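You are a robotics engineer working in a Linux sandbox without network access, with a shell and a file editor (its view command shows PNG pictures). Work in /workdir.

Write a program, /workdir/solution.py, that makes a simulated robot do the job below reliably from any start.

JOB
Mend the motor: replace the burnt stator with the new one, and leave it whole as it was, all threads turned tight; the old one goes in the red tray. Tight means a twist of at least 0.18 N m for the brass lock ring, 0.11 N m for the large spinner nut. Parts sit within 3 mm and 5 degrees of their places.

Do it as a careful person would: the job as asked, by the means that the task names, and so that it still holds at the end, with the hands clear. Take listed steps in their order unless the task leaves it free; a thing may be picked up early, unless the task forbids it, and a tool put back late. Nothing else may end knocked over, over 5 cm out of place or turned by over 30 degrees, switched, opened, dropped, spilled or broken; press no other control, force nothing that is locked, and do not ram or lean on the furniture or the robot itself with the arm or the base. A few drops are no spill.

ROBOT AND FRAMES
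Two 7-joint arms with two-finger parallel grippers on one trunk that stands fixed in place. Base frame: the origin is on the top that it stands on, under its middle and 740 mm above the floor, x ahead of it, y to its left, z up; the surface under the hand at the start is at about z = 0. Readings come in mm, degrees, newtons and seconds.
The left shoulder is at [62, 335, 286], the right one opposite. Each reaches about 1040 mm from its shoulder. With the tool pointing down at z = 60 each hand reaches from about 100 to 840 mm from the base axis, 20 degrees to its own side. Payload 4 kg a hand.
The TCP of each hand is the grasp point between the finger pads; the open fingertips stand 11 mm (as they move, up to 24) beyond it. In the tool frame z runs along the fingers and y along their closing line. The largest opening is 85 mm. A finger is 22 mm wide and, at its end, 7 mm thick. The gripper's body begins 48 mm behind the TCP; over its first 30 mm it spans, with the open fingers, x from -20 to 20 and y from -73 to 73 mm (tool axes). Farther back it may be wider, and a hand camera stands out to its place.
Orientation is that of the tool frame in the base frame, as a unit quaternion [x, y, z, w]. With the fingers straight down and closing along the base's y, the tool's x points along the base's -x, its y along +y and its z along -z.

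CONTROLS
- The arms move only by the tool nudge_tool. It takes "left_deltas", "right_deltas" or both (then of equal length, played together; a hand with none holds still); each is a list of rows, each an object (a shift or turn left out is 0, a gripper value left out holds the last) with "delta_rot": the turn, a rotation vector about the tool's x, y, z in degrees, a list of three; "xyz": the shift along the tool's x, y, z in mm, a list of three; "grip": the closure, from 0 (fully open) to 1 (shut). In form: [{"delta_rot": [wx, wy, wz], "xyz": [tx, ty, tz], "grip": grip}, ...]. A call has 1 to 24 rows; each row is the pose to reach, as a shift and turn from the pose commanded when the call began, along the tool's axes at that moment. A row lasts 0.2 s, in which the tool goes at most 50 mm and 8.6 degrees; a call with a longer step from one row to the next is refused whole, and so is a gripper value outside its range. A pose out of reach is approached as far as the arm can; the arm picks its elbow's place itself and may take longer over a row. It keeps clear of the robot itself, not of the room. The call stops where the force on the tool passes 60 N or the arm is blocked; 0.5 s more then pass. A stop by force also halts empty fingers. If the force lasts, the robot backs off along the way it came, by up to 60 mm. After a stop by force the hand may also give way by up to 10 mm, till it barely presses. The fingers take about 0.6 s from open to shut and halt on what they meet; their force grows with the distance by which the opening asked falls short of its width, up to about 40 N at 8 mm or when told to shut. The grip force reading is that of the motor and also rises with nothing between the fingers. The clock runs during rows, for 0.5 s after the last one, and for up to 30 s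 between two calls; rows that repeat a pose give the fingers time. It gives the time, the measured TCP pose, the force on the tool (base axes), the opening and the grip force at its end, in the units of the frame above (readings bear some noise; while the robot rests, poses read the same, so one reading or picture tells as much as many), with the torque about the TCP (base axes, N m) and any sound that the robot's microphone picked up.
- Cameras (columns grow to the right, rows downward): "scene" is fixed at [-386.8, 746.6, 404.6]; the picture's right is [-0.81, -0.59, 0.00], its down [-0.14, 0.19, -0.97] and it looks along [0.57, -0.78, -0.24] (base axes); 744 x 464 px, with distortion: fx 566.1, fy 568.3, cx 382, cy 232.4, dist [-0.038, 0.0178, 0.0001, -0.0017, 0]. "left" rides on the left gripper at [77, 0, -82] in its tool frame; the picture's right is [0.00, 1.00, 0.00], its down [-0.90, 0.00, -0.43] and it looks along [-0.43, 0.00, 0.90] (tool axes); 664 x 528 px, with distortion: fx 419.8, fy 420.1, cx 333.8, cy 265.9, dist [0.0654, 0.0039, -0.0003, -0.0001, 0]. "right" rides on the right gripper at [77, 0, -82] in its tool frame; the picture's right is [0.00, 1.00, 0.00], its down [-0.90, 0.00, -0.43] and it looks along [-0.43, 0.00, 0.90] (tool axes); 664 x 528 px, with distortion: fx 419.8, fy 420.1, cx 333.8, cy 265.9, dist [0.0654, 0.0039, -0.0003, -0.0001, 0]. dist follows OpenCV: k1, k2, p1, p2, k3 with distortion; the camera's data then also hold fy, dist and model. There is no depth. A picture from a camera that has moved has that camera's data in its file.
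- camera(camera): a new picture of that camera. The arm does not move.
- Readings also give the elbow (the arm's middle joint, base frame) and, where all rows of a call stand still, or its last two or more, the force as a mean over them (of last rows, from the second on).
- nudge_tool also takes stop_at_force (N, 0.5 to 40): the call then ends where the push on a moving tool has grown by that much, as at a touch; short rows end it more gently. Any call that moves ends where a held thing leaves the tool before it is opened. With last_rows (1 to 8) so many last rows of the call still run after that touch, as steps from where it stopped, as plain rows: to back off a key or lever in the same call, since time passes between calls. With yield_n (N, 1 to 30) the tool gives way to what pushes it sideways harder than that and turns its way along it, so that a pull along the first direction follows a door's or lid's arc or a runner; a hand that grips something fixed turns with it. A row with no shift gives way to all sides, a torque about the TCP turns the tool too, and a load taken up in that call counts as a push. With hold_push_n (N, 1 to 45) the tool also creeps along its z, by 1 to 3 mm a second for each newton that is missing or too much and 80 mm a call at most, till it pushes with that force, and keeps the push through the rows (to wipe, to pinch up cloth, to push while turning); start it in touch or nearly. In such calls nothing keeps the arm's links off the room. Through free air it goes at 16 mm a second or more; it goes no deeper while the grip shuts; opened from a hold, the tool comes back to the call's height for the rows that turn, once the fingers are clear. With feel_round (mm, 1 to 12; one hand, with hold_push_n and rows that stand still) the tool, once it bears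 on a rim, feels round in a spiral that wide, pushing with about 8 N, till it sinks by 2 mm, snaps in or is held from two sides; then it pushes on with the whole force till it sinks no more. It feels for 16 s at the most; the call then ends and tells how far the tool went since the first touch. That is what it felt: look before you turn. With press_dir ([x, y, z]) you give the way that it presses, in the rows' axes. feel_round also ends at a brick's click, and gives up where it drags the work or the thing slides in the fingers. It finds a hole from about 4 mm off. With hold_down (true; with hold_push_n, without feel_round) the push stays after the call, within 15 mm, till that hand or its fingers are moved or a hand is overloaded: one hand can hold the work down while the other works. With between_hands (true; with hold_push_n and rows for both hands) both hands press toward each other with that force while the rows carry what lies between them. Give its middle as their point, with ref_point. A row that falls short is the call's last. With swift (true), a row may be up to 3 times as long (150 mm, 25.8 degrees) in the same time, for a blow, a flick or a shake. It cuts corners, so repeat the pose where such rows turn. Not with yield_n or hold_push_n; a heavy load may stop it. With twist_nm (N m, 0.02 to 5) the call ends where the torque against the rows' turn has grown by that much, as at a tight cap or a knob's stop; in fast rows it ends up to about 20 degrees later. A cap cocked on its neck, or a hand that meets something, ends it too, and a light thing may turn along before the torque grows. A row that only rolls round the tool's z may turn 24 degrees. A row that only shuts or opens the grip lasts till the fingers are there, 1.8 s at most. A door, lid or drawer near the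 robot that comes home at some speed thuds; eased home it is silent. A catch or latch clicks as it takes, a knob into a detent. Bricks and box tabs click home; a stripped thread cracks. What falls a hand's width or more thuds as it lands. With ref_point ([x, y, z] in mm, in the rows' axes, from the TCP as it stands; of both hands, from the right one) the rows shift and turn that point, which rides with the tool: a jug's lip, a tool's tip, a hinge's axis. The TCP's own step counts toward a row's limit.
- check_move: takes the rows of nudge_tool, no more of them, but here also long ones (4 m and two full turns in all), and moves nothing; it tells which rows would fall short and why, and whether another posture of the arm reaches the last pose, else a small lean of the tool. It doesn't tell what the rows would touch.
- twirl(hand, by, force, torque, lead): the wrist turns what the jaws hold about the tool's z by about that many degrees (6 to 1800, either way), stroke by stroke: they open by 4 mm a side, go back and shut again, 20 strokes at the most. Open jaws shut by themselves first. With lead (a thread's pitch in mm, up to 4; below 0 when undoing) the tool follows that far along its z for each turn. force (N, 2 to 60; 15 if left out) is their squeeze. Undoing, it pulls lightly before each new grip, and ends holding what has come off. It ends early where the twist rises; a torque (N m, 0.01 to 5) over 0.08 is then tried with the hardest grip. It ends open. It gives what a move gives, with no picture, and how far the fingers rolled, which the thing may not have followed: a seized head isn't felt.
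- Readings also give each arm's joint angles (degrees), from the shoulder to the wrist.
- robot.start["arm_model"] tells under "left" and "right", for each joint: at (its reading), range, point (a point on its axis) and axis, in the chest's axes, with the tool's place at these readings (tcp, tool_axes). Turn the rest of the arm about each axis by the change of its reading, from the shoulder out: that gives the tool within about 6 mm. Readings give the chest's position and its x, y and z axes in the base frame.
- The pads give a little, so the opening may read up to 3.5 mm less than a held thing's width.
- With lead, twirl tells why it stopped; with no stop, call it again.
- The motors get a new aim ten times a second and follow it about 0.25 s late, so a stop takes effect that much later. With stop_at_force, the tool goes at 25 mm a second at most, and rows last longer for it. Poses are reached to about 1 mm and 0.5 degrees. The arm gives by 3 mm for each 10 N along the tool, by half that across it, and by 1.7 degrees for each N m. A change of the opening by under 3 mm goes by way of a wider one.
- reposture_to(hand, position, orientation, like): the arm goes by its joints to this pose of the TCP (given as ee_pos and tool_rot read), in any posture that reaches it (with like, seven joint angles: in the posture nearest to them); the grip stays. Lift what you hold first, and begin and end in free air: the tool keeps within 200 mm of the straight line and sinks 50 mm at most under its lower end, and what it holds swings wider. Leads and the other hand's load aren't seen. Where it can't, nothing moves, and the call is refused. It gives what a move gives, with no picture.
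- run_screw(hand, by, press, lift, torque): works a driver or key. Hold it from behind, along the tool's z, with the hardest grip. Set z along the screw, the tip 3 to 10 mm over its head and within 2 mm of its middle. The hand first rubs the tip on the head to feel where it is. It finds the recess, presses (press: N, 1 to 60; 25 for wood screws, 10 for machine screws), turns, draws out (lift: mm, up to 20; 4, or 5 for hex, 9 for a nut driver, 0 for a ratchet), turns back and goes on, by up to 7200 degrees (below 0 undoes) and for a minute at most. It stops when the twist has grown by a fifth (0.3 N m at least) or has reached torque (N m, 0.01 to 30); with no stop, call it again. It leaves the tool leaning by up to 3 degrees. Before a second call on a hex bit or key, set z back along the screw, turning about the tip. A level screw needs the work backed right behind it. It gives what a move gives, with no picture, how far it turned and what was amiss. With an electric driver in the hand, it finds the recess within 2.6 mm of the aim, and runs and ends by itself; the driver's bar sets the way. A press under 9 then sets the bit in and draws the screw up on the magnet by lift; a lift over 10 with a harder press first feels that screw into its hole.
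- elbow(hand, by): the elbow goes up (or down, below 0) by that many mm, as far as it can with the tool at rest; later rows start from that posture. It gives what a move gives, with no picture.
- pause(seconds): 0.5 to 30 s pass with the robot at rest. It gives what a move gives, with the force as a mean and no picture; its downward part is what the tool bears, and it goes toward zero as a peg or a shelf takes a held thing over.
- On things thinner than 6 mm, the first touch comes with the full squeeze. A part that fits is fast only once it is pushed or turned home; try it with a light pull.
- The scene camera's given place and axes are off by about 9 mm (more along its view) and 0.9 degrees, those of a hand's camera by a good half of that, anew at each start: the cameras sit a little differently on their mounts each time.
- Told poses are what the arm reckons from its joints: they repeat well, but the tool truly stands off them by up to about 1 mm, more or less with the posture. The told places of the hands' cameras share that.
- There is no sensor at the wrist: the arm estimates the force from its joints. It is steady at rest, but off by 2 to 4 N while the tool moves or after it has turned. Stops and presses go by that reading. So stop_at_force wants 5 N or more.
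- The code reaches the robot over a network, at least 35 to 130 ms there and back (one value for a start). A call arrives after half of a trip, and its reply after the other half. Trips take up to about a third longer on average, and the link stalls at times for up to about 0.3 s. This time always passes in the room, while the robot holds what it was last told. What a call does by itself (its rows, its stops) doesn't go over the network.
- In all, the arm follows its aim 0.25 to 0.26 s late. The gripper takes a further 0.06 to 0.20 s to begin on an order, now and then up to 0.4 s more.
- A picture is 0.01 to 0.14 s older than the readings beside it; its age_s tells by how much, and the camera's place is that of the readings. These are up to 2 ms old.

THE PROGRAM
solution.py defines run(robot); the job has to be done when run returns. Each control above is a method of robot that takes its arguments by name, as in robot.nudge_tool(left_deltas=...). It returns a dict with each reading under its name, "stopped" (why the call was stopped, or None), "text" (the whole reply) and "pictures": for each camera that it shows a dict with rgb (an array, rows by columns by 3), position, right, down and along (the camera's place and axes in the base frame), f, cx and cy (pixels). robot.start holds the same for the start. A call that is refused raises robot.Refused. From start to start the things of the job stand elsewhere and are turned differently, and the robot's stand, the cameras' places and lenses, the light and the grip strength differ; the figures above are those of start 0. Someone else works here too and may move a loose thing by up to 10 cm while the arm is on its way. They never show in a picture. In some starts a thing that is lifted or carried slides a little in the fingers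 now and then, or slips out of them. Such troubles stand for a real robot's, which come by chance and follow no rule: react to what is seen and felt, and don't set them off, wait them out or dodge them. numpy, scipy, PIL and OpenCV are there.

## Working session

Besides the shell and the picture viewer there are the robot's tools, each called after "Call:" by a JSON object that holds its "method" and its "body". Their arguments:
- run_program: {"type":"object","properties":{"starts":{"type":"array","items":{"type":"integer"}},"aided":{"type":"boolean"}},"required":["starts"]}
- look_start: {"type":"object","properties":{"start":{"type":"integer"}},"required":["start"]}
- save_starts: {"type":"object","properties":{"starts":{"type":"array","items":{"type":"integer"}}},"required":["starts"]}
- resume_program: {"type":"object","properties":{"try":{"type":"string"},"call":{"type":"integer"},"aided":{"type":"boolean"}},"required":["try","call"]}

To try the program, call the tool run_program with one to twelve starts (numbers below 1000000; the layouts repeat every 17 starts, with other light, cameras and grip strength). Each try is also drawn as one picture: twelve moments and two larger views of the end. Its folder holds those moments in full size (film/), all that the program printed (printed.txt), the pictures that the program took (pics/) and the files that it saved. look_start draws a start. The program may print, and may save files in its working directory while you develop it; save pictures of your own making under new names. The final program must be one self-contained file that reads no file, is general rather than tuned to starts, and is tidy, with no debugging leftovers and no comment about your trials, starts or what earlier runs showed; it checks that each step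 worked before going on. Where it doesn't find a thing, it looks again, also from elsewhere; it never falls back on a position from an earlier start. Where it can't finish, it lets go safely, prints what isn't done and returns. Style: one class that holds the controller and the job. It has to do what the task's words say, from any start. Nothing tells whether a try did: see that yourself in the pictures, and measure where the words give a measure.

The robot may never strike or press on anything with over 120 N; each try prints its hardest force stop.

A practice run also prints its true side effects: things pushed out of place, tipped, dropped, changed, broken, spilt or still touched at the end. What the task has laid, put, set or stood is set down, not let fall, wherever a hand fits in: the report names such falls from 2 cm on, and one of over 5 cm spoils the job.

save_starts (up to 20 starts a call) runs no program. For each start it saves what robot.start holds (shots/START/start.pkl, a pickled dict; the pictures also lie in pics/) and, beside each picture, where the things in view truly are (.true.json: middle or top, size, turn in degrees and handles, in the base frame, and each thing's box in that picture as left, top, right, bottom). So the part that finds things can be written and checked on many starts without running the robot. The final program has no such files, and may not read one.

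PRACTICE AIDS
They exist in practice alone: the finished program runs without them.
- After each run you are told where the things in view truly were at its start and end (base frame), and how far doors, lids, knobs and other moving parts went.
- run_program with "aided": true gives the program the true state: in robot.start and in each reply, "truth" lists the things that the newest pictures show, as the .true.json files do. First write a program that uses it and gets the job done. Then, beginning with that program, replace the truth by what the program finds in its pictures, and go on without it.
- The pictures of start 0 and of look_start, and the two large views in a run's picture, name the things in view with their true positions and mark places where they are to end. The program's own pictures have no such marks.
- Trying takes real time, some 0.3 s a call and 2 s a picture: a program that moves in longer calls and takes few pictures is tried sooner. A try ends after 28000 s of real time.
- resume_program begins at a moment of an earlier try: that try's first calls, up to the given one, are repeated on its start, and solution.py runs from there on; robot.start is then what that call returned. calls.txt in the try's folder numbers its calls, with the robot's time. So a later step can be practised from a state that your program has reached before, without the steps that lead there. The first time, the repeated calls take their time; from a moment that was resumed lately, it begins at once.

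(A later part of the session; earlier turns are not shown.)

```bash
cd /workdir; cat dev/wrap.py; cat dev/ed.py; cat dev/sum.sh; cat dev/off.py; ls runs* tries* 2>/dev/null | head -60
```

```text
# ======== practice wrapper ========
import pickle, time, traceback
np.set_printoptions(precision=1, suppress=True, linewidth=250)
class Proxy:
    def __init__(s, r):
        s.r = r; s.start = dict(r.start); s.start.setdefault('arm_model', {'left': {'point': [[60., 330., 0]]}, 'right': {'point': [[60., -330., 0]]}}); s.Refused = r.Refused; s.n = 0; s.f = open('log.txt', 'w'); s.truth = {}; s.hand = 'left'; s.pics = 0
    def say(s, *a): print(*a, file=s.f, flush=True)
    def __getattr__(s, name):
        def call(**kw):
            s.n += 1
            o = getattr(s.r, name)(**kw)
            if name == 'camera':
                s.pics += 1
                t = o.get('truth') or []
                s.truth = {e['name']: e for e in (t['things'] if isinstance(t, dict) else t)}
                s.say(s.n, 'camera pic', s.pics - 1)
                return o
            if name == 'check_move': s.say(s.n, name, o['text'][:200]); return o
            h = s.hand = kw.get('hand') or ('right' if 'right_deltas' in kw else 'left' if 'left_deltas' in kw else s.hand)
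            extra = [ln[:170] for ln in o['text'].split('\n') if ln and not ln.startswith(('left_', 'right_', 'chest', 'clock', 'truth', 'left joints', 'right joints'))]
            ax = Rotation.from_quat(o[h + '_tool_rot']).as_matrix()
            s.say(s.n, name[:5], h[0], len(kw.get(h + '_deltas', [])), {k: v for k, v in kw.items() if 'deltas' not in k and k not in ('position', 'orientation', 'like', 'hand')} or '', 't', o['clock'], o[h + '_ee_pos'], 'az %.1f' % np.degrees(np.arctan2(ax[0, 1], -ax[1, 1])), 'F', o[h + '_contact_force'], 'Tz', o[h + '_torque'][2], 'gap', o[h + '_finger_gap'], 'gf', o[h + '_grip_force'], 'q', np.round(o[h + '_joint angles']).astype(int).tolist(), *extra)
            return o
        return call
TRUE = {'rotor': 'rotor bell', 'lock ring': 'brass lock ring', 'collar': 'white spacer collar'}
class Dev(MotorMender):
    def look(s):
        v = super().look(); v.index = s.robot.pics - 1; v.truth = s.robot.truth
        s.views.append(dict(vars(v), picture={k: x for k, x in v.picture.items() if k != 'rgb'}))
        return v
    def spot(s, view, part, foot, reach, *a, **k):
        r = super().spot(view, part, foot, reach, *a, **k)
        t = next((e for n, e in view.truth.items() if part.name in n and 'centre' in e), None)
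        s.robot.say('   SPOT', part.name, 'pic', view.index, 'exp', np.array(foot), 'reach', round(reach), 'd', None if r is None else (r - foot)[:2], 'true', t and (t['centre'], t['foot_top_z'][0], 'tilt', t['tilt'], 'yaw', t['yaw']))
        s.spots.append((view.index, part.name, np.array(foot), reach, r, t, s.held is part))
        return r
def _trace(name):
    def f(s, *a, **k):
        s.robot.say('>', name, *[getattr(x, 'name', getattr(x, '__name__', '')) for x in a])
        r = getattr(MotorMender, name)(s, *a, **k)
        if r is not None and not isinstance(r, Record): s.robot.say('<', name, r)
        return r
    setattr(Dev, name, f)
for _n in 'transfer pick_loose pick_mounted put_aside put_in_tray put_on_post search slid thread_on ring_twist tighten_ring spin_plan stroke_range calibrate propeller_yaw best_pose withdraw twist_held tighten_nut check_work'.split():
    if hasattr(MotorMender, _n): _trace(_n)
def run(robot):
    d = Dev(Proxy(robot)); d.views = []; d.spots = []; t = time.process_time()
    try: d.run()
    except Exception: print(traceback.format_exc()[-900:])
    print('calls', d.robot.n, 'pics', d.robot.pics, 'cpu %.0f' % (time.process_time() - t))
    pickle.dump(dict(views=d.views, spots=d.spots, state={k: getattr(d, k, None) for k in ('mount_error', 'white', 'motor', 'leaflet', 'tray', 'first_yaw')}), open('log.pkl', 'wb'))
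import re
P='/workdir/dev/main.py'
def load(): return open(P).read()
def sub(old,new,count=1):
    s=load(); assert s.count(old)>=1,('missing',old); assert count!=1 or s.count(old)==1,('many',old)
    open(P,'w').write(s.replace(old,new))
def method(name,new):
    """Replace a whole method (with its decorators) by new text."""
    s=load(); m=re.search(r'(    @\w+\n)?    def %s\(.*?(?=\n    (?:@|def |# ---)|\n\ndef )'%name,s,re.S); assert m,name
    new=new.strip('\n'); open(P,'w').write(s[:m.start()]+(new+'\n' if new else '')+s[m.end()+(0 if new else 1):])
#!/bin/bash
# short log of a run: sum.sh run [pattern]
sed -E 's/stopped in row ([0-9]+) \(left hand\): the force on the tool changed.*/FSTOP\1/; s/stopped in row ([0-9]+) \(left hand\): the torque grew.*/TSTOP\1/; s/np.(float|int)64//g; s/ gf [0-9.]+//; s/stop_at_force/saf/' /workdir/runs/$1/log.txt
import sys; sys.path.insert(0,'/workdir/dev')
import pickle, numpy as np, cv2, time, glob
from main import *
import main
def mk(s=0):
    return MotorMender(Record(start=pickle.load(open(f'/workdir/shots/{s%17}/start.pkl','rb'))))
def mkview(picture,pos,quat,gap):
    tool=Rotation.from_quat(quat)
    return Record(picture=picture,tool=tool,gap=gap,position=np.array(pos)+tool.apply(CAMERA_MOUNT),axes=np.array([picture['right'],picture['down'],picture['along']]).T)
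runs:
002_start0
003_start0
004_start0
005_start0
006_start0
007_start0
008_start0
009_start0
010_start0
011_start1
011_start10
011_start11
011_start12
011_start13
011_start14
011_start15
011_start16
011_start2
011_start6
011_start7
011_start9
012_start0
013_start0
014_start0
015_start0
016_start1
016_start13
016_start14
016_start16
016_start6
016_start9
```

```bash
cd /workdir; sed -n 255,520p dev/main.py
```

```text
        return np.stack(maps)

    def hand_points(self, gap):
        """Points on the underside of the gripper and its camera, in the tool frame."""
        tip, half = self.fingertip(gap), gap / 2
        finger = [(11, half, tip), (11, half + 8, tip), (12, half + 15, tip - 18), (13, half + 23, tip - 32),
                  (20, half + 8, tip - 38), (14, half + 31, tip - 44), (16, max(half + 31, 64), -58)]
        points = [(x * wide, side * y, z) for (wide, y, z), x, side in product(finger, (-1, 0, 1), (-1, 1))]
        points += [(x, y, -62) for x, y in product(range(-30, 31, 15), range(-42, 43, 14))]
        points += [(x, y, -68) for x, y in product(range(48, 105, 14), range(-24, 25, 12))]
        points += [(x, y, -145) for x, y in product((30, 55, 80), (-47, 47))]
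        return np.vstack([points, *(self.turned([radius, 0, z], np.arange(0, 360, 20))
                                    for radius, z in ((40, -84), (47, -135)))])

    def load_points(self):
        """Points on the underside of the held part, in the tool frame."""
        part = self.held
        points = [np.zeros((1, 3)), self.turned([part.radius, 0, 0], np.arange(0, 360, 30)),
                  self.turned([part.radius / 2, 0, 0], np.arange(0, 360, 60))]
        if part is self.rotor:
            blades = list(product(np.linspace(-BLADE_LENGTH, BLADE_LENGTH, 21), (-8, 8), [BLADE_LEVEL - 5]))
            points.append(self.turned(blades, part.yaw))
        return self.frame(self.grasp).inv().apply(np.vstack(points) + part.foot + UP - self.grasp[:3])

    def body(self, gap=None):
        """The hand as it is, or opened to a gap, with what it holds."""
        if self.held is None:
            return self.hand_points(gap or self.gap)
        return np.vstack([self.hand_points(gap or 2 * self.held.radius), self.load_points()])

    def lowest(self, poses, body, maps, levels):
        """For each pose, the lowest TCP height at which the body clears the map of the given level."""
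        points = body.astype(np.float32) @ self.frame(poses).as_matrix().astype(np.float32).transpose(0, 2, 1)
        i, j = (np.clip((points[..., k] + (poses[:, k, None] - MAP_CORNER[k])) / MAP_CELL + 0.5,
                        0, MAP_SHAPE[k] - 1).astype(int) for k in (0, 1))
        return (maps[np.reshape(levels, (-1, 1)), i, j] - points[..., 2]).max(1)

    def reachable(self, poses):
        """Whether the elbow and the wrist's roll stay within their ranges at these poses."""
        wrist = poses[:, :3] - self.frame(poses).apply(UP) * WRIST_BEHIND_TCP
        arm = wrist - self.shoulders[self.hand]
        stretch = np.linalg.norm(arm, axis=1)
        return (stretch > 258) & (stretch < 710) & (self.span(arm) > 170) & (np.abs(poses[:, 3] - self.bearing(wrist)) < 155)

    def slack(self, poses, body, skip=()):
        """The widest of MARGINS that the body keeps at each pose; 0 where it touches or can't get there."""
        maps = self.relief(skip)
        slack = np.zeros(len(poses))
        free = np.flatnonzero(self.reachable(poses))
        for level, margin in enumerate(MARGINS):
            if len(free):
                free = free[self.lowest(poses[free], body, maps, level) <= poses[free, 2]]
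                slack[free] = margin
        return slack

    def best_pose(self, poses, body, purpose, skip=(), enough=14, cost=0.0):
        """Of these poses, a roomy and upright one that is near the present heading."""
        slack = self.slack(poses, body, skip)
        if not slack.any():
            raise RuntimeError(f'there is no room to {purpose}')
        cost = (cost + 0.3 * np.abs(poses[:, 4]) + 0.004 * np.abs(poses[:, 3] - self.at[3])
                + 0.005 * np.abs(poses[:, 3] - self.bearing(poses)) - np.minimum(slack, enough))
        return poses[np.argmin(np.where(slack > 0, cost, np.inf))]

    def route(self, goal):
        """A short, low and free path from here to a pose."""
        maps, body, start = self.relief(), self.body(), self.at

        def paths(bends, count):
            along = np.linspace(0, 1, count)[:, None]
            poses = start + (goal - start) * along + np.sin(np.pi * along * [1, 2]) @ bends
            lengths = np.linalg.norm(np.diff(poses, axis=1)[..., [0, 1, 3, 4]], axis=2)
            gone = np.pad(np.cumsum(lengths, 1), ((0, 0), (1, 0)))
            margin = np.minimum(2 + 0.25 * np.minimum(gone, gone[:, -1:] - gone), 14)
            levels = np.searchsorted(MARGINS, margin, 'right') - 1
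            floor = self.lowest(poses.reshape(-1, 5), body, maps, levels).reshape(margin.shape) + 0.7 * margin
            floor = np.maximum(floor, min(start[2], goal[2]) if self.held else poses[..., 2])
            floor[:, [0, -1]] = np.maximum(floor[:, [0, -1]], [start[2], goal[2]])
            floor = np.minimum(np.maximum.accumulate(floor, 1), np.maximum.accumulate(floor[:, ::-1], 1)[:, ::-1])
            poses[..., 2] = (floor[:, None] - 1.5 * np.abs(gone[:, None] - gone[..., None])).max(2)
            beyond = ~self.reachable(poses.reshape(-1, 5)).reshape(margin.shape)[:, 1:-1]
            cost = (lengths * (1 + poses[:, 1:, 2] / 150)).sum(1) + 3 * floor.max(1) + 1e4 * beyond.sum(1)
            return poses, cost

        best = np.zeros((2, 5))
        for spread in (1.0, 0.5, 0.2):
            bends = best + self.random.normal(size=(120, 2, 5)) * [[120, 120, 0, 50, 0], [50, 50, 0, 25, 0]] * spread
            bends[0] = best
            best = bends[np.argmin(paths(bends, 28)[1])]
        path = paths(best[None], 200)[0][0]
        if path[:, 2].max() > 480:
            raise RuntimeError('there is no free way for the hand')
        return np.vstack([path, goal])

    def travel(self, goal):
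        """Bring the hand to a pose in free air; tell whether it got there with its load."""
        goal = np.array(goal, float)
        for _ in range(3):
            straight = np.linalg.norm((goal - self.at) * (1 - RAISE)) < 4
            arrived = self.move(goal if straight else self.route(goal), step=18 if self.held else 28)
            if self.held and not self.holding():
                return False
            if arrived:
                self.trim()
                return True
            self.move(self.at + 30 * RAISE)
        raise RuntimeError('the arm was stopped on its way')

    # ---------------------------------------------------------------- seeing

    def look(self):
        """A picture from the working hand, tied to the pose that the arm reports."""
        picture = self.robot.camera(camera=self.hand)['pictures'][self.hand]
        tool = Rotation.from_quat(self.reading('tool_rot'))
        return Record(picture=picture, tool=tool, gap=float(self.reading('finger_gap')),
                      position=self.reading('ee_pos') + tool.apply(CAMERA_MOUNT),
                      axes=np.array([picture['right'], picture['down'], picture['along']]).T)

    def project(self, view, points):
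        """The pixels of points, and whether they are in the picture and clear of the fingers."""
        lens = view.picture
        rays = points - (view.position + view.axes @ self.mount_error[:3])
        seen = rays @ (view.axes @ Rotation.from_rotvec(self.mount_error[3:], degrees=True).as_matrix())
        x, y = (seen[..., k] / np.maximum(seen[..., 2], 1) for k in (0, 1))
        k1, k2, p1, p2, k3 = lens.get('dist', np.zeros(5))
        r2 = np.minimum(x * x + y * y, 2)
        bulge = 1 + r2 * (k1 + r2 * (k2 + r2 * k3))
        u = lens['cx'] + lens['f'] * (x * bulge + 2 * p1 * x * y + p2 * (r2 + 2 * x * x))
        v = lens['cy'] + lens.get('fy', lens['f']) * (y * bulge + p1 * (r2 + 2 * y * y) + 2 * p2 * x * y)
        rows, columns = lens['rgb'].shape[:2]
        back, side, ahead = np.moveaxis(rays @ view.tool.as_matrix() * [-1, 1, 1], -1, 0)
        hidden = (ahead * 62 < back * (84 + self.fingertip(view.gap))) & (np.abs(side) * 80 > back * view.gap / 2)
        return np.stack([u, v], -1), (r2 < 2) & (u > 0) & (u < columns - 1) & (v > 0) & (v < rows - 1) & ~hidden

    def colours(self, view, points):
        """The balanced colours that a picture shows at a grid of points, and which of them it shows."""
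        pixels, seen = self.project(view, points)
        image = (view.picture['rgb'] / self.white).astype(np.float32)
        pixels = np.clip(pixels, -1, 4000).astype(np.float32)
        return cv2.remap(image, pixels, None, cv2.INTER_LINEAR, borderMode=cv2.BORDER_REPLICATE), seen

    @staticmethod
    def patch(centre, half, cell):
        """A level square grid of points."""
        steps = np.arange(-round(half / cell), round(half / cell) + 1) * cell
        return centre + np.dstack([*np.meshgrid(steps, steps, indexing='ij'), np.zeros((len(steps),) * 2)])

    @staticmethod
    def peak(score, points):
        """The place and the value of a score's highest point."""
        i, j = np.unravel_index(np.argmax(score), score.shape)
        near = np.s_[max(i - 2, 0):i + 3, max(j - 2, 0):j + 3]
        weights = np.maximum(score[near] - np.median(score[near]), 0) + 1e-9
        return np.tensordot(weights, points[near], 2) / weights.sum(), float(score[i, j])

    @staticmethod
    def tinted(image, tint, cell=MAP_CELL):
        """Where an image has one of the colours of the job's things."""
        hue, saturation, value = cv2.split(cv2.cvtColor(cv2.GaussianBlur(image, (0, 0), 0.8), cv2.COLOR_RGB2HSV))
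        if tint in ('pale', 'dark'):
            size = 2 * int((20 if tint == 'pale' else 36) / cell) + 1
            around = cv2.medianBlur(np.clip(value, 0, 255).astype(np.uint8), min(size, 255))
            return (value > 1.12 * around) & (saturation < 0.3) if tint == 'pale' else value < np.maximum(0.7 * around, 42)
        low, high = {'red': (-25, 13), 'copper': (13, 34), 'brass': (33, 62)}[tint]
        return ((hue - low) % 360 < high - low) & (saturation > 0.42) & (value > 35)

    def spot(self, view, part, foot, reach):
        """Where a picture shows a part's foot within reach of a place, or None."""
        cell = 0.3 if reach < 30 else 1.0
        points = self.patch(foot + UP * part.face, reach + part.radius + 18, cell)
        image, seen = self.colours(view, points)
        offsets = self.patch(np.zeros(3), part.radius + 14, cell)
        radius, angle = self.span(offsets), np.arctan2(offsets[..., 1], offsets[..., 0])

        def mean(field, weights, factor=1.0):
            return cv2.filter2D(field.astype(np.float32), -1, (weights * factor / weights.sum()).astype(np.float32))

        smooth = cv2.GaussianBlur(np.log(image + 12), (0, 0), max(0.4 / cell, 0.7))
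        dx, dy = np.gradient(smooth, cell, axis=(0, 1))
        power = (dx * dx + dy * dy).sum(2) + 1e-9
        weight = 1 / (power + 0.12 * np.sqrt(power))
        rims = sum(np.exp(-0.5 * ((radius - edge) / (0.7 * cell)) ** 2) / edge for edge in part.edges)
        roundness = (mean((dx * dx - dy * dy).sum(2) * weight, rims, np.cos(2 * angle))
                     + mean((2 * dx * dy).sum(2) * weight, rims, np.sin(2 * angle)))
        tint = self.tinted(image, part.tint, cell)
        band = (radius > part.band[0]) & (radius < part.band[1])
        colour = mean(tint, band) - mean(tint & seen, np.abs(radius - part.radius - 10) < 4)
        allowed = (self.span(points - foot) <= reach) & (mean(seen, band) > 0.7) & (colour > 0.3)
        place, score = self.peak(roundness * allowed, points)
        return place - UP * part.face if score > 0.15 else None

    def propeller_yaw(self, view):
        """The direction of the blades that is nearest to the one last known."""
        yaws = self.rotor.yaw + np.arange(-90.0, 90.0)
        along = np.r_[-90:-32:3, 33:91:3]
        shades, seen = [], True
        for side in (-13, -3, 3, 13):
            line = np.stack(np.broadcast_arrays(along, side, BLADE_LEVEL), 1)
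            image, shown = self.colours(view, self.rotor.foot + self.turned(line, yaws[:, None]))
            shades.append(np.log(image[..., [0, 2]].mean(2) + 12))
            seen = seen & shown
        ridge = np.clip(np.minimum(shades[1] - shades[0], shades[2] - shades[3]), 0, 0.3) * seen
        score = ndimage.gaussian_filter1d(ridge.sum(1), 2, mode='wrap')
        return yaws[np.argmax(score)] if score.max() > 0.5 else None

    def screw_map(self, view, centre, half, cell):
        """How much each point round a place looks like a screw head of the motor's plate."""
        points = self.patch(centre, half + 6, cell)
        image, seen = self.colours(view, points)
        template = np.clip((self.span(self.patch(np.zeros(3), 6, cell)) - 4) / 0.8 + 0.5, 0, 1).astype(np.float32)
        match = cv2.matchTemplate(image.mean(2), template, cv2.TM_CCOEFF_NORMED)
        return np.pad(match, len(template) // 2) * ndimage.minimum_filter(seen, len(template)), points

    def find_motor(self, views):
        """The red bell that has the plate's four screws round it."""
        best, found = 2.0, None
        for view in views:
            level = np.r_[view.position[:2], self.rotor.seat + self.rotor.face]
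            points = self.patch(level, 360, MAP_CELL)
            image, seen = self.colours(view, points)
            red = ndimage.gaussian_filter((self.tinted(image, 'red') & seen).astype(float), 8)
            for bell in points[(red == ndimage.maximum_filter(red, 25)) & (red > 0.08) & (red < 0.6)]:
                match, grid = self.screw_map(view, np.r_[bell[:2], SCREWS[0, 2]], 100, 1.0)
                match = ndimage.gaussian_filter(ndimage.maximum_filter(match, 5), 1)
                for yaw in range(-90, 90, 2):
                    shifts = np.round(self.turned(SCREWS, yaw)[:, :2]).astype(int)
                    votes = sum(np.roll(match, -shift, (0, 1)) ** 2 for shift in shifts)
                    centre, score = self.peak(votes * (self.span(grid - bell) < 25), grid)
                    if score > best:
                        best, found = score, Record(centre=centre * (1 - UP), yaw=yaw)
        return found

    def find_leaflet(self, views):
        """The middle of the leaflet's foot and the way it leans, from its bright outline."""
        across, slope = np.array([0.0, 1.0, 0.0]), LEAFLET_TOP / np.linalg.norm(LEAFLET_TOP)
        edges = [(across * wide, slope) for wide in np.linspace(-190, 190, 10)]
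        edges += [(across * side * LEAFLET_HALF_WIDTH + slope * high, -across * side)
                  for side, high in product((-1, 1), np.linspace(20, 200, 5))]
        edges += [(across * side * LEAFLET_HALF_WIDTH + [deep, 0, 0], -across * side)
                  for side, deep in product((-1, 1), np.linspace(30, 170, 3))]
        outline, inward = np.array(edges).transpose(1, 0, 2)
        best, score = np.array([330.0, 0.0, 0.0]), None
        for step, counts in ((16, (13, 25, 9)), (5, (4, 4, 4)), (1.5, (4, 4, 4))):
            axes = [np.arange(-count, count + 1) * step * scale for count, scale in zip(counts, (1, 1, 0.3))]
            guesses = best + np.array(list(product(*axes)))
            total = 0
            for view in views:
                (inner, seen_in), (outer, seen_out) = (
                    self.colours(view, guesses[:, None] * (1 - UP) + self.turned(outline + inward * shift, guesses[:, 2:]))
                    for shift in (0.8 * step + 1, -0.8 * step - 1))
                contrast = np.log((inner.min(2) + 12) / (outer.min(2) + 12))
                total = total + np.clip(contrast, -0.7, 0.7) * (seen_in & seen_out)
            score = np.sqrt(np.maximum(total[:, :10].sum(1), 0) * np.maximum(total[:, 10:].sum(1), 0))
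            best = guesses[np.argmax(score)]
        return Record(centre=best * (1 - UP), yaw=best[2]) if score.max() > 2.5 else None

    def find_tray(self, views):
        """The red rectangle of the tray's size."""
        best, found = 16.0, None
        for view in views:
            image, seen = self.colours(view, self.cells + UP * (TRAY_RIM - 2))
            red = (self.tinted(image, 'red') & seen).astype(np.uint8)
            for contour in cv2.findContours(red.T.copy(), cv2.RETR_EXTERNAL, cv2.CHAIN_APPROX_SIMPLE)[0]:
                middle, sides, yaw = cv2.minAreaRect(contour)
                misfit = np.abs(np.sort(sides)[::-1] * MAP_CELL - np.multiply(TRAY_HALF, 2)).max()
                if misfit < best:
```

```bash
cd /workdir; sed -n 520,745p dev/main.py; wc dev/main.py
```

```text
                if misfit < best:
                    best = misfit
                    found = Record(centre=np.r_[MAP_CORNER + np.multiply(middle, MAP_CELL), 0],
                                   yaw=yaw + 90 * (sides[1] > sides[0]))
        return found

    def find_loose(self, views, part):
        """A part that lies anywhere in these pictures."""
        for view in views:
            rough = self.spot(view, part, view.position * (1 - UP), 0.75 * view.position[2] + 40)
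            foot = None if rough is None else self.spot(view, part, self.grounded(rough), 10)
            if foot is not None:
                return foot
        return None

    def map_bench(self, views):
        """Mark where some picture shows the bare bench, which has the commonest colour."""
        for view in views:
            image, seen = self.colours(view, self.cells)
            shade = np.log(cv2.GaussianBlur(image, (0, 0), 1.5) + 5)
            chroma = shade - shade.mean(2, keepdims=True)
            middling = seen & (shade.mean(2) < np.log(100))
            bench = np.median(chroma[middling], axis=0)
            self.bare |= seen & (np.linalg.norm(chroma - bench, axis=2) < 0.65 * np.linalg.norm(bench))

    def calibrate(self, views):
        """Fit the camera's seat on the hand and the motor's place to the screws seen in these pictures."""
        sightings = []
        for view, screw in product(views, SCREWS):
            place, score = self.peak(*self.screw_map(view, self.motor.centre + self.turned(screw, self.motor.yaw), 18, 0.3))
            if score > 0.85:
                sightings.append((view, screw, self.project(view, place)[0]))

        def misfit(values):
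            self.mount_error, self.motor = values[:6], Record(centre=np.r_[values[6:8], 0], yaw=values[8])
            errors = [self.project(view, self.motor.centre + self.turned(screw, self.motor.yaw))[0] - pixel
                      for view, screw, pixel in sightings]
            return np.concatenate([values[:3] / 15, values[3:6] / 1.5, *errors])

        if len(sightings) < 3:
            raise RuntimeError("the screws of the motor's plate were not seen")
        values = np.r_[self.mount_error, self.motor.centre[:2], self.motor.yaw]
        for loss in ('soft_l1', 'cauchy'):
            values = least_squares(misfit, values, loss=loss).x
        return int((np.linalg.norm(misfit(values)[6:].reshape(-1, 2), axis=1) < 1).sum())

    def look_from(self, pose):
        self.travel(pose)
        return self.look()

    def look_down(self, point, height, heading=None):
        """Look at a place from about this far above it, from a side where the hand has room."""
        headings = self.bearing(point) + np.arange(-150, 151, 10)
        poses = np.array([np.r_[point + UP * (height + more) + self.turned([-back, 0, 0], turn), turn, 0]
                          for more, back, turn in product((0, 40, 90, 160, 240), (0, 50, 100), headings)])
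        wanted = self.at[3] if heading is None else heading
        cost = 0.1 * np.linalg.norm(poses[:, :3] - point - UP * height, axis=1) + 0.1 * np.abs(poses[:, 3] - wanted)
        return self.look_from(self.best_pose(poses, self.body(), 'look', cost=cost))

    def survey(self):
        """Find the things of the job, and measure the motor's axis and the camera's seat."""
        self.reposture('right', (150, -650, 400, -100, 0))
        self.reposture('left', (350, 280, 400, -80, 0))
        views = []
        for poses in (SURVEY, SECOND_SURVEY):
            views += [self.look_from(pose) for pose in poses]
            self.motor, self.leaflet, self.tray = self.find_motor(views), self.find_leaflet(views), self.find_tray(views)
            if self.motor and self.leaflet and self.tray:
                break
        if not (self.motor and self.tray):
            raise RuntimeError('the red tray was not found' if self.motor else 'the motor was not found')
        self.calibrate(views)
        self.note_mounted(self.rotor)
        close = []
        for turn, height in ((0, 240), (-70, 170), (10, 160), (100, 170)):
            close.append(self.look_down(self.motor.centre, height, self.bearing(self.motor.centre) + turn))
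            agreeing = self.calibrate(views + close)
        if agreeing < 10:
            raise RuntimeError("the motor's axis could not be measured")
        plate = self.motor.centre + self.turned([[(x, y, PLATE_TOP) for y in range(-44, 45, 4)] for x in (-46, 46)], self.motor.yaw)
        samples = [self.colours(view, plate) for view in close]
        self.white = np.median(np.vstack([image[seen] for image, seen in samples]), axis=0) / [100, 100, 105]
        self.leaflet = self.find_leaflet(views + close[:1])
        self.map_bench(views)
        for part in (self.burnt, self.collar, self.ring, self.rotor):
            self.note_mounted(part)
        self.rotor.yaw = self.first_yaw = next((yaw for yaw in map(self.propeller_yaw, close) if yaw is not None), None)
        if self.first_yaw is None:
            raise RuntimeError('the propeller was not seen')
        self.fresh.foot = self.find_loose(close[:1] + views[::-1], self.fresh)
        if self.fresh.foot is None:
            self.search(self.fresh, self.motor.centre)

    def note_mounted(self, part):
        part.foot, part.mounted = self.motor.centre + UP * part.seat, True

    def search(self, part, near):
        """Find a part that is not where it was, looking first round a place and then everywhere."""
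        part.foot, part.mounted = None, False
        self.move(self.at + RAISE * max(0, 150 - self.at[2]))
        near = near[:3] * (1 - UP)
        looks = [(self.look_down, near, height, self.bearing(near) + turn) for height, turn in ((220, 0), (220, 90), (300, -80))]
        looks += [(self.look_from, pose) for pose in SURVEY[::-1] + SECOND_SURVEY[::-1]]
        for look, *where in looks:
            view = look(*where)
            part.foot = self.find_loose([view], part)
            if part.foot is not None:
                return view
        raise RuntimeError(f'the {part.name} was not found')

    # ---------------------------------------------------------------- handling

    @staticmethod
    def opening(part):
        return 2 * part.radius + 14

    def grips(self, part):
        return abs(self.reading('finger_gap') - 2 * part.radius + 1) < 4

    def holding(self):
        """Whether the held part is still between the fingers."""
        if self.held and not self.grips(self.held):
            self.held.foot, self.held.mounted, self.held = None, False, None
        return self.held is not None

    def grasp_poses(self, part, headings, tilts=(0,)):
        """The poses that put the pads round a part."""
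        poses = np.array([(*part.foot, heading, tilt) for heading, tilt in product(headings, tilts)], float)
        poses[:, :3] -= self.frame(poses).apply(UP) * self.fingertip(2 * part.radius)
        poses[:, 2] += part.grip + 11 * np.abs(np.sin(np.radians(poses[:, 4])))
        return poses

    def carry_poses(self, feet, headings):
        """The poses that put the held part upright with its foot at one of these places."""
        poses = np.array([(*foot, heading, self.grasp[4]) for foot, heading in product(feet, headings)], float)
        poses[:, :3] += self.turned(self.grasp[:3] - self.held.foot, poses[:, 3] - self.grasp[3])
        return poses

    def headings(self, point, step=10):
        return self.bearing(point) + np.arange(-150, 151, step)

    def reach_down(self, part, pose):
        """Lower the open fingers round a part; tell whether they got there untouched."""
        return (self.move(pose + RAISE * (part.face - part.grip + 5), step=15)
                and (self.feel(pose[2], 12) or self.at[2] < pose[2] + 1.5))

    def close_on(self, part):
        """Shut the fingers on a part and note how it sits in them; tell whether it is held."""
        self.set_gap(0)
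        if not self.grips(part):
            self.set_gap(self.opening(part))
            return False
        self.held, self.grasp = part, self.measured()
        self.seen_in_hand = self.spot(self.look(), part, part.foot, 8)
        return True

    def slid(self):
        """Whether the held part has shifted in the fingers since they shut on it."""
        pose, part = self.measured(), self.held
        first = part.foot if self.seen_in_hand is None else self.seen_in_hand
        expected = pose[:3] + self.turned(first - self.grasp[:3], pose[3] - self.grasp[3])
        seen = self.spot(self.look(), part, expected, 10)
        if seen is None:
            return self.seen_in_hand is not None
        return self.span(seen - expected) > 1.0 or self.span(first - part.foot) > 2.0

    def let_go(self, foot):
        """Open the fingers from a part that rests at a place, and rise to where it can be seen."""
        part, self.held = self.held, None
        part.foot, part.mounted = foot, False
        part.yaw += self.at[3] - self.grasp[3]
        self.set_gap(self.opening(part))
        self.move(self.at + RAISE * LOOK_HEIGHT, step=15)

    def find_close(self, part):
        """Come over a loose part and look at it, following it if it has been moved; give the pose for gripping it."""
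        for _ in range(6):
            if part.foot is None:
                self.search(part, self.at)
            poses, cost = self.grasp_poses(part, self.headings(part.foot), (0, -10, -20, -30, 10, 20)), 0.0
            if part is self.rotor:
                turns = np.add.outer(np.arange(-720, 721, 180), (-15, 0, 15)).ravel()
                poses = self.grasp_poses(part, part.yaw + self.rotor_grip + turns, (0, -10, 10))
                cost = 0.08 * np.abs(self.wrapped(poses[:, 3] - part.yaw - self.rotor_grip))
            pose = self.best_pose(poses, self.hand_points(self.opening(part)), f'grip the {part.name}', [part.name], cost=cost)
            self.set_gap(self.opening(part))
            view = self.look_from(pose + RAISE * LOOK_HEIGHT)
            planned, yaw = part.foot, part.yaw
            part.foot = self.spot(view, part, planned, 14)
            if part.foot is None:
                self.search(part, planned)
                continue
            if part is self.rotor:
                part.yaw = self.propeller_yaw(view) or yaw
            if self.span(part.foot - planned) < 3 and abs(part.yaw - yaw) < 10:
                return pose + np.r_[part.foot - planned, part.yaw - yaw, 0]
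        raise RuntimeError(f'the {part.name} was not found from close by')

    def pick_loose(self, part):
        """Pick a part up from where it lies; tell whether it is held."""
        pose = self.find_close(part)
        held = self.reach_down(part, pose) and self.close_on(part)
        self.move(pose + RAISE * (CARRY_HEIGHT if held else LOOK_HEIGHT), step=8)
        return self.holding()

    def set_down(self, feet, enough, cost):
        """Stand the held part on the best of these places; tell whether it is seen standing there."""
        part = self.held
        headings = self.at[3] + np.arange(-90, 91, 30)
        pose = self.best_pose(self.carry_poses(feet, headings), self.body(self.opening(part)),
                              f'set the {part.name} down', enough=enough, cost=np.repeat(cost, len(headings)))
        foot = self.grounded(pose[:3] - self.turned(self.grasp[:3] - part.foot, pose[3] - self.grasp[3]))
        if not self.travel(pose + RAISE * CARRY_HEIGHT):
            return False
        self.feel(pose[2] - 1.5, 7)
        if not self.holding():
            return False
        self.let_go(foot)
        part.foot = self.spot(self.look(), part, foot, 14)
        return part.foot is not None

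    def put_aside(self):
        """Stand the held part on a free piece of the bench near the motor."""
        room = ndimage.distance_transform_edt(self.bare & (self.relief()[0] == 0))[::8, ::8] * MAP_CELL
        feet = self.cells[::8, ::8]
        away = self.span(feet - self.motor.centre)
  990  6027 52778 dev/main.py
```

View /workdir/start0/pics/000_scene.png

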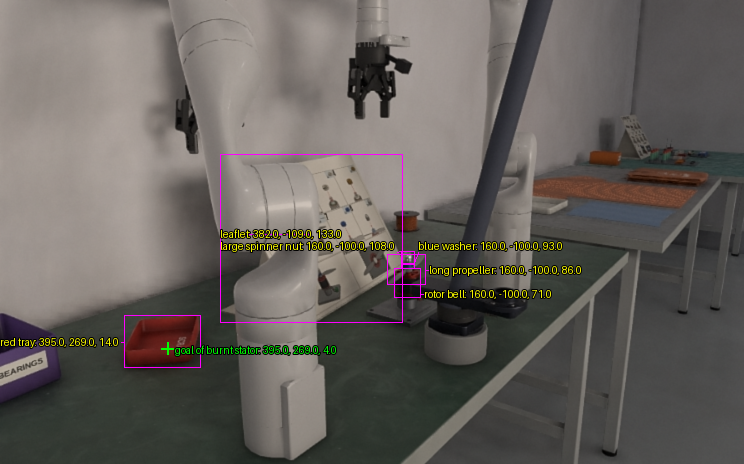

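```bash
cd /workdir; ls runs/016_start9; dev/sum.sh 016_start9 | tail -75 | cut -c1-260
```

```text
calls.txt
film
film.png
log.pkl
log.txt
pics
printed.txt
solution.py
360 camera pic 47
   SPOT rotor pic 47 exp [ 153.2 -143.1   -0. ] reach 14 d [-3.1  0.3] true ([149.0, -156.0, 24.0], -10.0, 'tilt', 90, 'yaw', 167.0)
> propeller_yaw 
< propeller_yaw -110.21557935879066
> best_pose    
< best_pose [ 150.  -142.7   45.  -140.2    0. ]
361 nudge l 2  t 613.2 [149.7, -142.5, 129.9] az -140.0 F [1.4, 0.9, -2.2] Tz -0.14 gap 63.6 q [84, 34, 8, 95, -6, 52, 66]
362 camera pic 48
   SPOT rotor pic 48 exp [ 150.  -142.7   -0. ] reach 14 d [ 4.5 -2.6] true ([149.0, -156.0, 24.0], -10.0, 'tilt', 90, 'yaw', 167.0)
> propeller_yaw 
< propeller_yaw -115.21557935879066
> best_pose    
< best_pose [ 154.6 -145.4   45.  -145.2    0. ]
363 nudge l 2  t 614.9 [154.4, -145.2, 129.8] az -145.2 F [-0.5, 0.6, -1.0] Tz -0.06 gap 63.6 q [83, 34, 7, 94, -5, 52, 71]
364 camera pic 49
   SPOT rotor pic 49 exp [ 154.6 -145.4   -0. ] reach 14 d [ 0.2 -0.4] true ([149.0, -156.0, 24.0], -10.0, 'tilt', 90, 'yaw', 167.0)
> propeller_yaw 
< propeller_yaw -114.21557935879066
365 nudge l 6  t 616.9 [154.9, -145.8, 65.9] az -144.3 F [1.4, 0.8, 0.1] Tz -0.01 gap 63.6 q [82, 40, 6, 97, -6, 43, 70]
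366 nudge l 10 {'saf': 12} t 619.5 [154.4, -145.6, 45.4] az -144.3 F [-1.4, 1.6, 0.7] Tz -0.07 gap 63.6 q [82, 42, 5, 98, -6, 40, 70]
367 nudge l 1  t 621.0 [154.9, -146.3, 46.2] az -144.3 F [-0.2, -0.2, 0.8] Tz -0.06 gap 62.2 q [82, 42, 5, 98, -6, 40, 70]
368 nudge l 1  t 622.2 [155.1, -145.9, 45.0] az -144.3 F [-0.4, 0.2, -1.1] Tz -0.01 gap 63.3 q [82, 42, 5, 98, -6, 40, 70]
369 nudge l 12  t 625.2 [154.6, -145.8, 130.1] az -144.3 F [-1.2, -0.1, -2.4] Tz -0.13 gap 63.3 q [83, 34, 7, 94, -5, 52, 70]
< pick_loose False
> pick_loose rotor
> best_pose    
< best_pose [ 154.8 -145.8   45.  -144.2    0. ]
370 nudge l 2  t 626.4 [154.6, -145.7, 129.8] az -144.3 F [-1.3, 0.1, -2.2] Tz -0.1 gap 63.3 q [83, 34, 7, 94, -5, 52, 70]
371 camera pic 50
   SPOT rotor pic 50 exp [ 154.8 -145.8   -0. ] reach 14 d [-3.1  0.2] true ([151.0, -160.0, 24.0], -10.0, 'tilt', 90, 'yaw', 165.0)
> propeller_yaw 
< propeller_yaw -112.21557935879066
> best_pose    
< best_pose [ 151.7 -145.6   45.  -142.2    0. ]
372 nudge l 2  t 627.8 [151.3, -145.8, 130.0] az -142.3 F [-0.3, -0.3, -1.9] Tz -0.05 gap 63.3 q [84, 34, 7, 94, -5, 52, 68]
373 camera pic 51
   SPOT rotor pic 51 exp [ 151.7 -145.6   -0. ] reach 14 d [ 4.7 -3.5] true ([151.0, -160.0, 24.0], -10.0, 'tilt', 90, 'yaw', 165.0)
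> propeller_yaw 
< propeller_yaw -117.21557935879066
> best_pose    
< best_pose [ 156.4 -149.    45.  -147.2    0. ]
374 nudge l 2  t 629.4 [156.6, -148.7, 129.9] az -147.4 F [-0.8, 0.2, -2.8] Tz -0.18 gap 63.3 q [82, 35, 6, 93, -4, 52, 72]
375 camera pic 52
   SPOT rotor pic 52 exp [ 156.4 -149.    -0. ] reach 14 d [-4.5  2.9] true ([151.0, -160.0, 24.0], -10.0, 'tilt', 90, 'yaw', 165.0)
> propeller_yaw 
< propeller_yaw -111.21557935879066
> best_pose    
< best_pose [ 151.9 -146.1   45.  -141.2    0. ]
376 nudge l 2  t 631.0 [151.8, -147.1, 129.7] az -141.4 F [0.4, -0.3, -1.5] Tz -0.02 gap 63.3 q [83, 34, 7, 94, -5, 52, 67]
377 camera pic 53
   SPOT rotor pic 53 exp [ 151.9 -146.1   -0. ] reach 14 d [-0.2 -1.9] true ([151.0, -160.0, 24.0], -10.0, 'tilt', 90, 'yaw', 165.0)
> propeller_yaw 
< propeller_yaw -111.21557935879066
378 nudge l 6  t 633.0 [152.1, -147.6, 66.5] az -141.4 F [-1.2, -1.0, -1.1] Tz 0.17 gap 63.3 q [83, 40, 7, 97, -6, 43, 68]
379 nudge l 10 {'saf': 12} t 635.6 [151.8, -148.3, 45.2] az -141.4 F [0.5, 0.2, 0.4] Tz -0.17 gap 63.3 q [83, 43, 6, 98, -6, 40, 68]
380 nudge l 1  t 637.1 [151.5, -148.6, 46.4] az -141.3 F [-1.0, -0.4, 2.6] Tz -0.22 gap 62.2 q [83, 42, 6, 98, -6, 40, 68]
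381 nudge l 1  t 638.4 [151.6, -148.1, 44.8] az -141.2 F [1.0, 0.4, -0.2] Tz -0.15 gap 63.6 q [83, 43, 6, 97, -6, 40, 68]
382 nudge l 12  t 641.3 [151.7, -147.8, 130.1] az -141.2 F [0.7, -0.2, -1.5] Tz -0.3 gap 63.6 q [84, 35, 8, 93, -6, 53, 67]
< pick_loose False
> pick_loose rotor
> best_pose    
< best_pose [ 151.7 -148.    45.  -141.2    0. ]
383 nudge l 2  t 642.5 [151.7, -147.9, 130.2] az -141.2 F [0.8, -0.1, -1.7] Tz -0.25 gap 63.6 q [84, 35, 8, 93, -6, 53, 67]
384 camera pic 54
   SPOT rotor pic 54 exp [ 151.7 -148.    -0. ] reach 14 d [0.  0.3] true ([151.0, -159.0, 24.0], -10.0, 'tilt', 90, 'yaw', 165.0)
> propeller_yaw 
< propeller_yaw -110.21557935879066
385 nudge l 6  t 644.6 [151.3, -148.0, 66.2] az -140.2 F [1.9, 1.2, 0.5] Tz -0.26 gap 63.6 q [84, 40, 8, 97, -7, 43, 67]
386 nudge l 10 {'saf': 12} t 647.1 [151.7, -147.7, 45.4] az -140.2 F [-1.2, -0.5, 0.6] Tz 0.09 gap 63.6 q [84, 42, 7, 98, -7, 40, 67]
387 nudge l 1  t 648.8 [151.3, -148.1, 46.4] az -140.2 F [-3.2, -1.4, 1.3] Tz 0.13 gap 61.4 q [84, 42, 7, 98, -7, 40, 67]
388 nudge l 1  t 650.1 [151.6, -147.9, 45.0] az -140.2 F [-1.1, 0.4, -0.9] Tz 0.1 gap 63.6 q [83, 42, 7, 98, -7, 40, 67]
389 nudge l 12  t 653.1 [151.7, -148.0, 130.2] az -140.2 F [-0.9, 0.0, -2.0] Tz -0.13 gap 63.6 q [84, 34, 8, 94, -6, 52, 66]
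< pick_loose False
> withdraw
390 nudge l 6  t 654.9 [152.2, -147.5, 250.6] az -140.2 F [-0.9, -0.7, -2.7] Tz 0.09 gap 63.6 q [85, 26, 9, 83, -4, 71, 65]
```

```bash
cd /workdir; dev/sum.sh 016_start9 | grep -n "camera pic 2[5-9]" ; dev/sum.sh 016_start9 | awk '/camera pic 27/{f=1} f{print; n++} n>36{exit}' | cut -c1-300; cat runs/016_start9/printed.txt
```

```text
329:203 camera pic 25
338:206 camera pic 26
348:212 camera pic 27
443:294 camera pic 28
450:296 camera pic 29
212 camera pic 27
   SPOT lock ring pic 27 exp [109.7  50.1  66. ] reach 3 d [-0.3 -0.1] true ([110.0, 50.0, 70.0], 66.0, 'tilt', 0, 'yaw', -116.0)
< put_on_post True
> tighten_ring
> stroke_range
< stroke_range (array([109.7,  50.1,  87.8,   0.1,   0. ]), array([109.7,  50.1,  87.8,  70.1,   0. ]))
213 nudge l 14  t 372.4 [109.2, 49.5, 153.6] az -13.0 F [0.8, 1.5, -0.2] Tz 0.07 gap 39.6 q [49, 14, -37, 127, 13, 42, -82]
214 nudge l 13  t 375.6 [110.1, 49.7, 135.9] az 69.6 F [0.9, 0.6, -0.5] Tz 0.04 gap 39.6 q [66, 14, -17, 129, 7, 38, -157]
215 nudge l 4  t 377.0 [109.3, 50.0, 104.0] az 69.6 F [0.8, 0.5, -2.2] Tz 0.01 gap 39.6 q [66, 19, -17, 132, 11, 30, -162]
216 nudge l 7 {'saf': 12} t 379.0 [110.1, 49.4, 91.3] az 70.0 F [-0.2, 0.4, 1.3] Tz 0.18 gap 39.6 q [70, 21, -13, 133, 10, 27, -161]
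217 nudge l 1  t 379.9 [109.7, 49.5, 91.5] az 70.0 F [-1.9, 0.4, 2.0] Tz 0.16 gap 25.5 q [70, 21, -13, 133, 10, 28, -161]
218 nudge l 6 {'twist_nm': 0.25} t 381.7 [109.6, 50.1, 91.2] az 0.0 F [-2.5, 2.6, 4.0] Tz -0.13 gap 25.5 q [55, 23, -31, 133, 25, 29, -106]
219 nudge l 1  t 383.1 [109.6, 50.1, 91.2] az 0.0 F [-0.1, 0.1, 0.1] Tz -0.17 gap 39.6 q [55, 23, -31, 133, 25, 29, -106]
220 nudge l 5  t 384.7 [109.3, 49.4, 91.0] az 70.2 F [0.2, -0.6, -0.5] Tz -0.22 gap 39.6 q [97, 20, 22, 134, -17, 28, -132]
221 nudge l 1  t 385.9 [110.1, 50.3, 90.9] az 70.0 F [0.8, 1.3, -0.6] Tz -0.23 gap 25.2 q [97, 20, 22, 134, -17, 28, -132]
222 nudge l 6 {'twist_nm': 0.25} t 387.8 [109.2, 49.6, 90.6] az 26.8 F [0.5, 2.1, -0.4] Tz 0.22 gap 24.1 q [87, 20, 10, 134, -7, 27, -98] TSTOP4
223 nudge l 1  t 388.8 [109.2, 49.5, 90.6] az 26.8 F [0.8, 0.4, -0.6] Tz 0.25 gap 40.0 q [87, 20, 10, 134, -7, 27, -98]
224 nudge l 2  t 389.7 [109.7, 50.3, 90.6] az 26.8 F [0.3, -0.1, -0.8] Tz 0.29 gap 40.0 q [87, 20, 10, 134, -7, 27, -98]
225 nudge l 1  t 390.9 [109.8, 50.1, 90.7] az 26.8 F [0.6, -0.5, -0.8] Tz 0.23 gap 24.1 q [87, 20, 10, 134, -7, 27, -98]
226 nudge l 3 {'twist_nm': 0.25} t 392.1 [109.8, 50.0, 90.6] az 0.1 F [0.0, 1.4, 3.9] Tz -0.02 gap 24.1 q [81, 20, 2, 133, -2, 27, -78]
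227 nudge l 1  t 393.1 [109.9, 50.3, 89.2] az 0.1 F [0.4, 1.2, 1.3] Tz -0.04 gap 40.0 q [81, 20, 2, 133, -2, 27, -78]
228 nudge l 5  t 394.8 [110.0, 50.6, 90.0] az 70.2 F [-0.1, 0.4, 0.3] Tz -0.18 gap 40.0 q [106, 22, 33, 134, -25, 29, -123]
229 nudge l 1  t 395.9 [110.0, 50.4, 90.1] az 70.0 F [-0.2, 0.3, 0.5] Tz -0.18 gap 25.9 q [106, 22, 33, 134, -25, 29, -123]
230 nudge l 6 {'twist_nm': 0.25} t 398.1 [110.1, 50.2, 89.9] az -0.1 F [1.5, 2.1, 3.5] Tz 0.0 gap 25.9 q [90, 20, 12, 134, -9, 27, -70]
231 nudge l 1  t 399.5 [110.2, 50.2, 89.9] az -0.3 F [-0.2, -0.4, -0.1] Tz 0.0 gap 39.6 q [90, 20, 12, 134, -9, 27, -69]
232 nudge l 5  t 401.2 [109.7, 49.7, 90.3] az 70.3 F [-1.6, -0.6, -0.7] Tz 0.05 gap 39.6 q [107, 22, 34, 134, -25, 29, -123]
233 nudge l 1  t 402.6 [109.8, 49.8, 90.3] az 70.2 F [-1.1, -0.3, 0.1] Tz -0.03 gap 24.8 q [107, 22, 34, 134, -25, 29, -123]
234 nudge l 6 {'twist_nm': 0.25} t 404.8 [109.9, 49.9, 90.0] az -0.1 F [0.9, 2.3, 3.6] Tz 0.0 gap 24.1 q [90, 20, 13, 134, -10, 27, -69]
235 nudge l 1  t 405.8 [109.8, 50.0, 88.9] az -0.1 F [0.7, 1.3, 0.5] Tz 0.02 gap 40.0 q [90, 20, 13, 134, -10, 27, -69]
236 nudge l 5  t 407.5 [109.3, 50.2, 90.7] az 70.2 F [1.1, 0.3, 1.2] Tz 0.0 gap 40.0 q [108, 22, 36, 135, -26, 30, -121]
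237 nudge l 1  t 408.5 [109.8, 50.6, 90.5] az 70.3 F [2.5, 1.3, 1.3] Tz 0.07 gap 25.9 q [107, 22, 36, 135, -26, 30, -121]
238 nudge l 6 {'twist_nm': 0.25} t 410.3 [110.3, 50.2, 90.1] az 0.2 F [2.3, 2.1, 2.7] Tz 0.14 gap 25.9 q [92, 20, 15, 134, -11, 27, -68]
239 nudge l 1  t 411.7 [110.3, 50.1, 90.1] az 0.2 F [-0.8, 0.0, 0.7] Tz 0.07 gap 39.6 q [92, 20, 15, 134, -11, 27, -68]
240 nudge l 5  t 413.4 [109.6, 50.4, 89.7] az 70.2 F [0.0, 0.4, 0.9] Tz 0.01 gap 39.6 q [108, 22, 36, 135, -27, 30, -120]
241 nudge l 1  t 414.6 [109.8, 50.3, 89.8] az 70.0 F [0.2, -0.3, 1.5] Tz 0.02 gap 24.8 q [108, 22, 36, 135, -27, 30, -120]
242 nudge l 6 {'twist_nm': 0.25} t 416.3 [110.0, 50.2, 89.5] az -0.2 F [1.7, 0.8, 1.3] Tz -0.03 gap 24.1 q [92, 20, 15, 134, -11, 27, -67]
243 nudge l 1  t 417.7 [109.8, 50.2, 88.5] az -0.2 F [1.3, -0.2, -0.8] Tz 0.05 gap 40.0 q [92, 20, 15, 134, -12, 27, -67]
The spinner nut held 0.16 N m.
The lock ring held 0.39 N m.
Stopped: the rotor could not be brought to its place. Not done: fit the rotor.
calls 390 pics 55 cpu 37
```

```bash
cd /workdir; dev/sum.sh 016_start9 | sed -n 436,490p | cut -c1-300
```

```text
291 nudge l 7  t 495.6 [110.0, 50.3, 172.7] az 70.4 F [0.5, 1.1, -1.8] Tz -0.11 gap 40.3 q [144, 20, 82, 128, -26, 51, -117]
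> transfer rotor f
> pick_loose rotor
> best_pose    
< best_pose [134.2 -70.3  45.  -17.2   0. ]
292 nudge l 1  t 497.0 [110.3, 50.4, 172.6] az 70.7 F [0.4, 1.3, -1.0] Tz -0.1 gap 63.3 q [143, 20, 81, 128, -26, 52, -117]
293 nudge l 14  t 500.6 [135.1, -69.8, 130.4] az -16.6 F [0.3, 1.8, 0.0] Tz 0.01 gap 63.3 q [108, 30, 41, 110, -26, 49, -37]
294 camera pic 28
   SPOT rotor pic 28 exp [134.2 -70.3  -0. ] reach 14 d [-0.5 -5.3] true ([135.0, -75.0, 34.0], 0.0, 'tilt', 0, 'yaw', -23.0)
> propeller_yaw 
< propeller_yaw -15.215579358790663
> best_pose    
< best_pose [133.7 -75.6  45.  -45.2   0. ]
295 nudge l 6  t 502.9 [134.8, -75.8, 130.2] az -45.0 F [1.1, 2.3, 0.5] Tz 0.07 gap 63.3 q [102, 29, 32, 109, -20, 48, -14]
296 camera pic 29
   SPOT rotor pic 29 exp [133.7 -75.6  -0. ] reach 14 d [0.4 0.1] true ([135.0, -75.0, 34.0], 0.0, 'tilt', 0, 'yaw', -23.0)
> propeller_yaw 
< propeller_yaw -15.215579358790663
297 nudge l 6  t 504.9 [134.9, -75.0, 65.2] az -44.9 F [1.3, 1.4, 0.2] Tz -0.05 gap 63.3 q [99, 36, 28, 113, -27, 38, -9]
298 nudge l 10 {'saf': 12} t 507.5 [134.4, -75.2, 45.3] az -44.9 F [-0.5, 0.1, 0.5] Tz -0.04 gap 63.3 q [98, 38, 26, 113, -28, 35, -8]
299 nudge l 1  t 509.1 [134.5, -75.2, 45.5] az -44.9 F [-0.3, 0.3, 0.4] Tz -0.03 gap 48.8 q [97, 38, 26, 113, -28, 35, -8]
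300 camera pic 30
   SPOT rotor pic 30 exp [134.1 -75.5  -0. ] reach 8 d [-0.3 -0.1] true ([135.0, -76.0, 34.0], 0.0, 'tilt', 0, 'yaw', -23.0)
301 nudge l 4  t 511.2 [134.9, -75.6, 67.3] az -44.9 F [-0.5, -0.4, -0.4] Tz -0.09 gap 21.1 q [99, 36, 28, 113, -26, 38, -9]
< pick_loose False
> pick_loose rotor
> search rotor 
302 nudge l 5  t 512.8 [135.5, -75.2, 150.5] az -44.9 F [-0.5, -0.7, -2.7] Tz -0.05 gap 21.1 q [104, 27, 34, 108, -19, 51, -15]
> best_pose   
< best_pose [134.1 -75.5 220.  -79.6   0. ]
303 nudge l 7  t 515.1 [135.2, -74.7, 220.2] az -79.3 F [-0.7, -1.3, -2.9] Tz -0.14 gap 21.1 q [99, 20, 27, 101, -10, 61, 10]
304 camera pic 31
   SPOT rotor pic 31 exp [ 149.7 -150.1    0. ] reach 267 d None true ([134.0, -74.0, 188.0], 153.0, 'tilt', 2, 'yaw', -57.0)
> best_pose   
< best_pose [134.1 -75.5 220.   10.4   0. ]
305 nudge l 14  t 519.4 [134.4, -75.6, 220.1] az 10.6 F [-0.4, 0.1, -2.3] Tz 0.09 gap 21.1 q [114, 24, 48, 101, -20, 64, -70]
306 camera pic 32
   SPOT rotor pic 32 exp [210.4 -61.5   0. ] reach 266 d None true ([133.0, -77.0, 187.0], 152.0, 'tilt', 2, 'yaw', 33.0)
> best_pose   
< best_pose [ 134.1  -75.5  300.  -159.6    0. ]
307 nudge l 13  t 523.2 [134.4, -75.8, 262.2] az -77.9 F [-1.3, 0.1, -2.3] Tz -0.11 gap 21.1 q [102, 18, 29, 96, -9, 69, 8]
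308 nudge l 13  t 526.4 [134.7, -76.0, 299.9] az -159.5 F [-1.4, -1.9, -0.6] Tz -0.3 gap 21.1 q [90, 15, 14, 90, -3, 75, 84]
309 camera pic 33
   SPOT rotor pic 33 exp [  62.4 -103.     0. ] reach 326 d [180.   94.1] true ([136.0, -75.0, 267.0], 233.0, 'tilt', 2, 'yaw', -137.0)
   SPOT rotor pic 33 exp [242.4  -8.9   0. ] reach 10 d [-1.1  0.8] true ([136.0, -75.0, 267.0], 233.0, 'tilt', 2, 'yaw', -137.0)
> best_pose    
< best_pose [ 238.1   -6.3   46.6 -210.2  -10. ]
310 nudge l 1  t 528.3 [134.6, -76.1, 299.9] az -159.5 F [-1.7, -1.8, 1.1] Tz -0.29 gap 62.5 q [90, 15, 14, 90, -3, 75, 84] heard: thud
311 nudge l 9  t 531.0 [238.1, -5.8, 131.8] az 149.8 F [-2.2, -4.5, 1.8] Tz -0.16 gap 62.5 q [72, 19, 7, 122, 7, 31, 139]
312 camera pic 34
   SPOT rotor pic 34 exp [241.3  -8.1   0. ] reach 14 d None true ([151.0, -144.0, 25.0], -15.0, 'tilt', 113, 'yaw', 168.0)
> search rotor 
313 nudge l 2  t 532.1 [238.3, -6.5, 150.4] az 149.9 F [-1.2, -3.3, 0.0] Tz -0.26 gap 62.5 q [74, 17, 9, 121, 6, 34, 140]
> best_pose   
< best_pose [241.3  -8.1 220.  -61.8   0. ]
```

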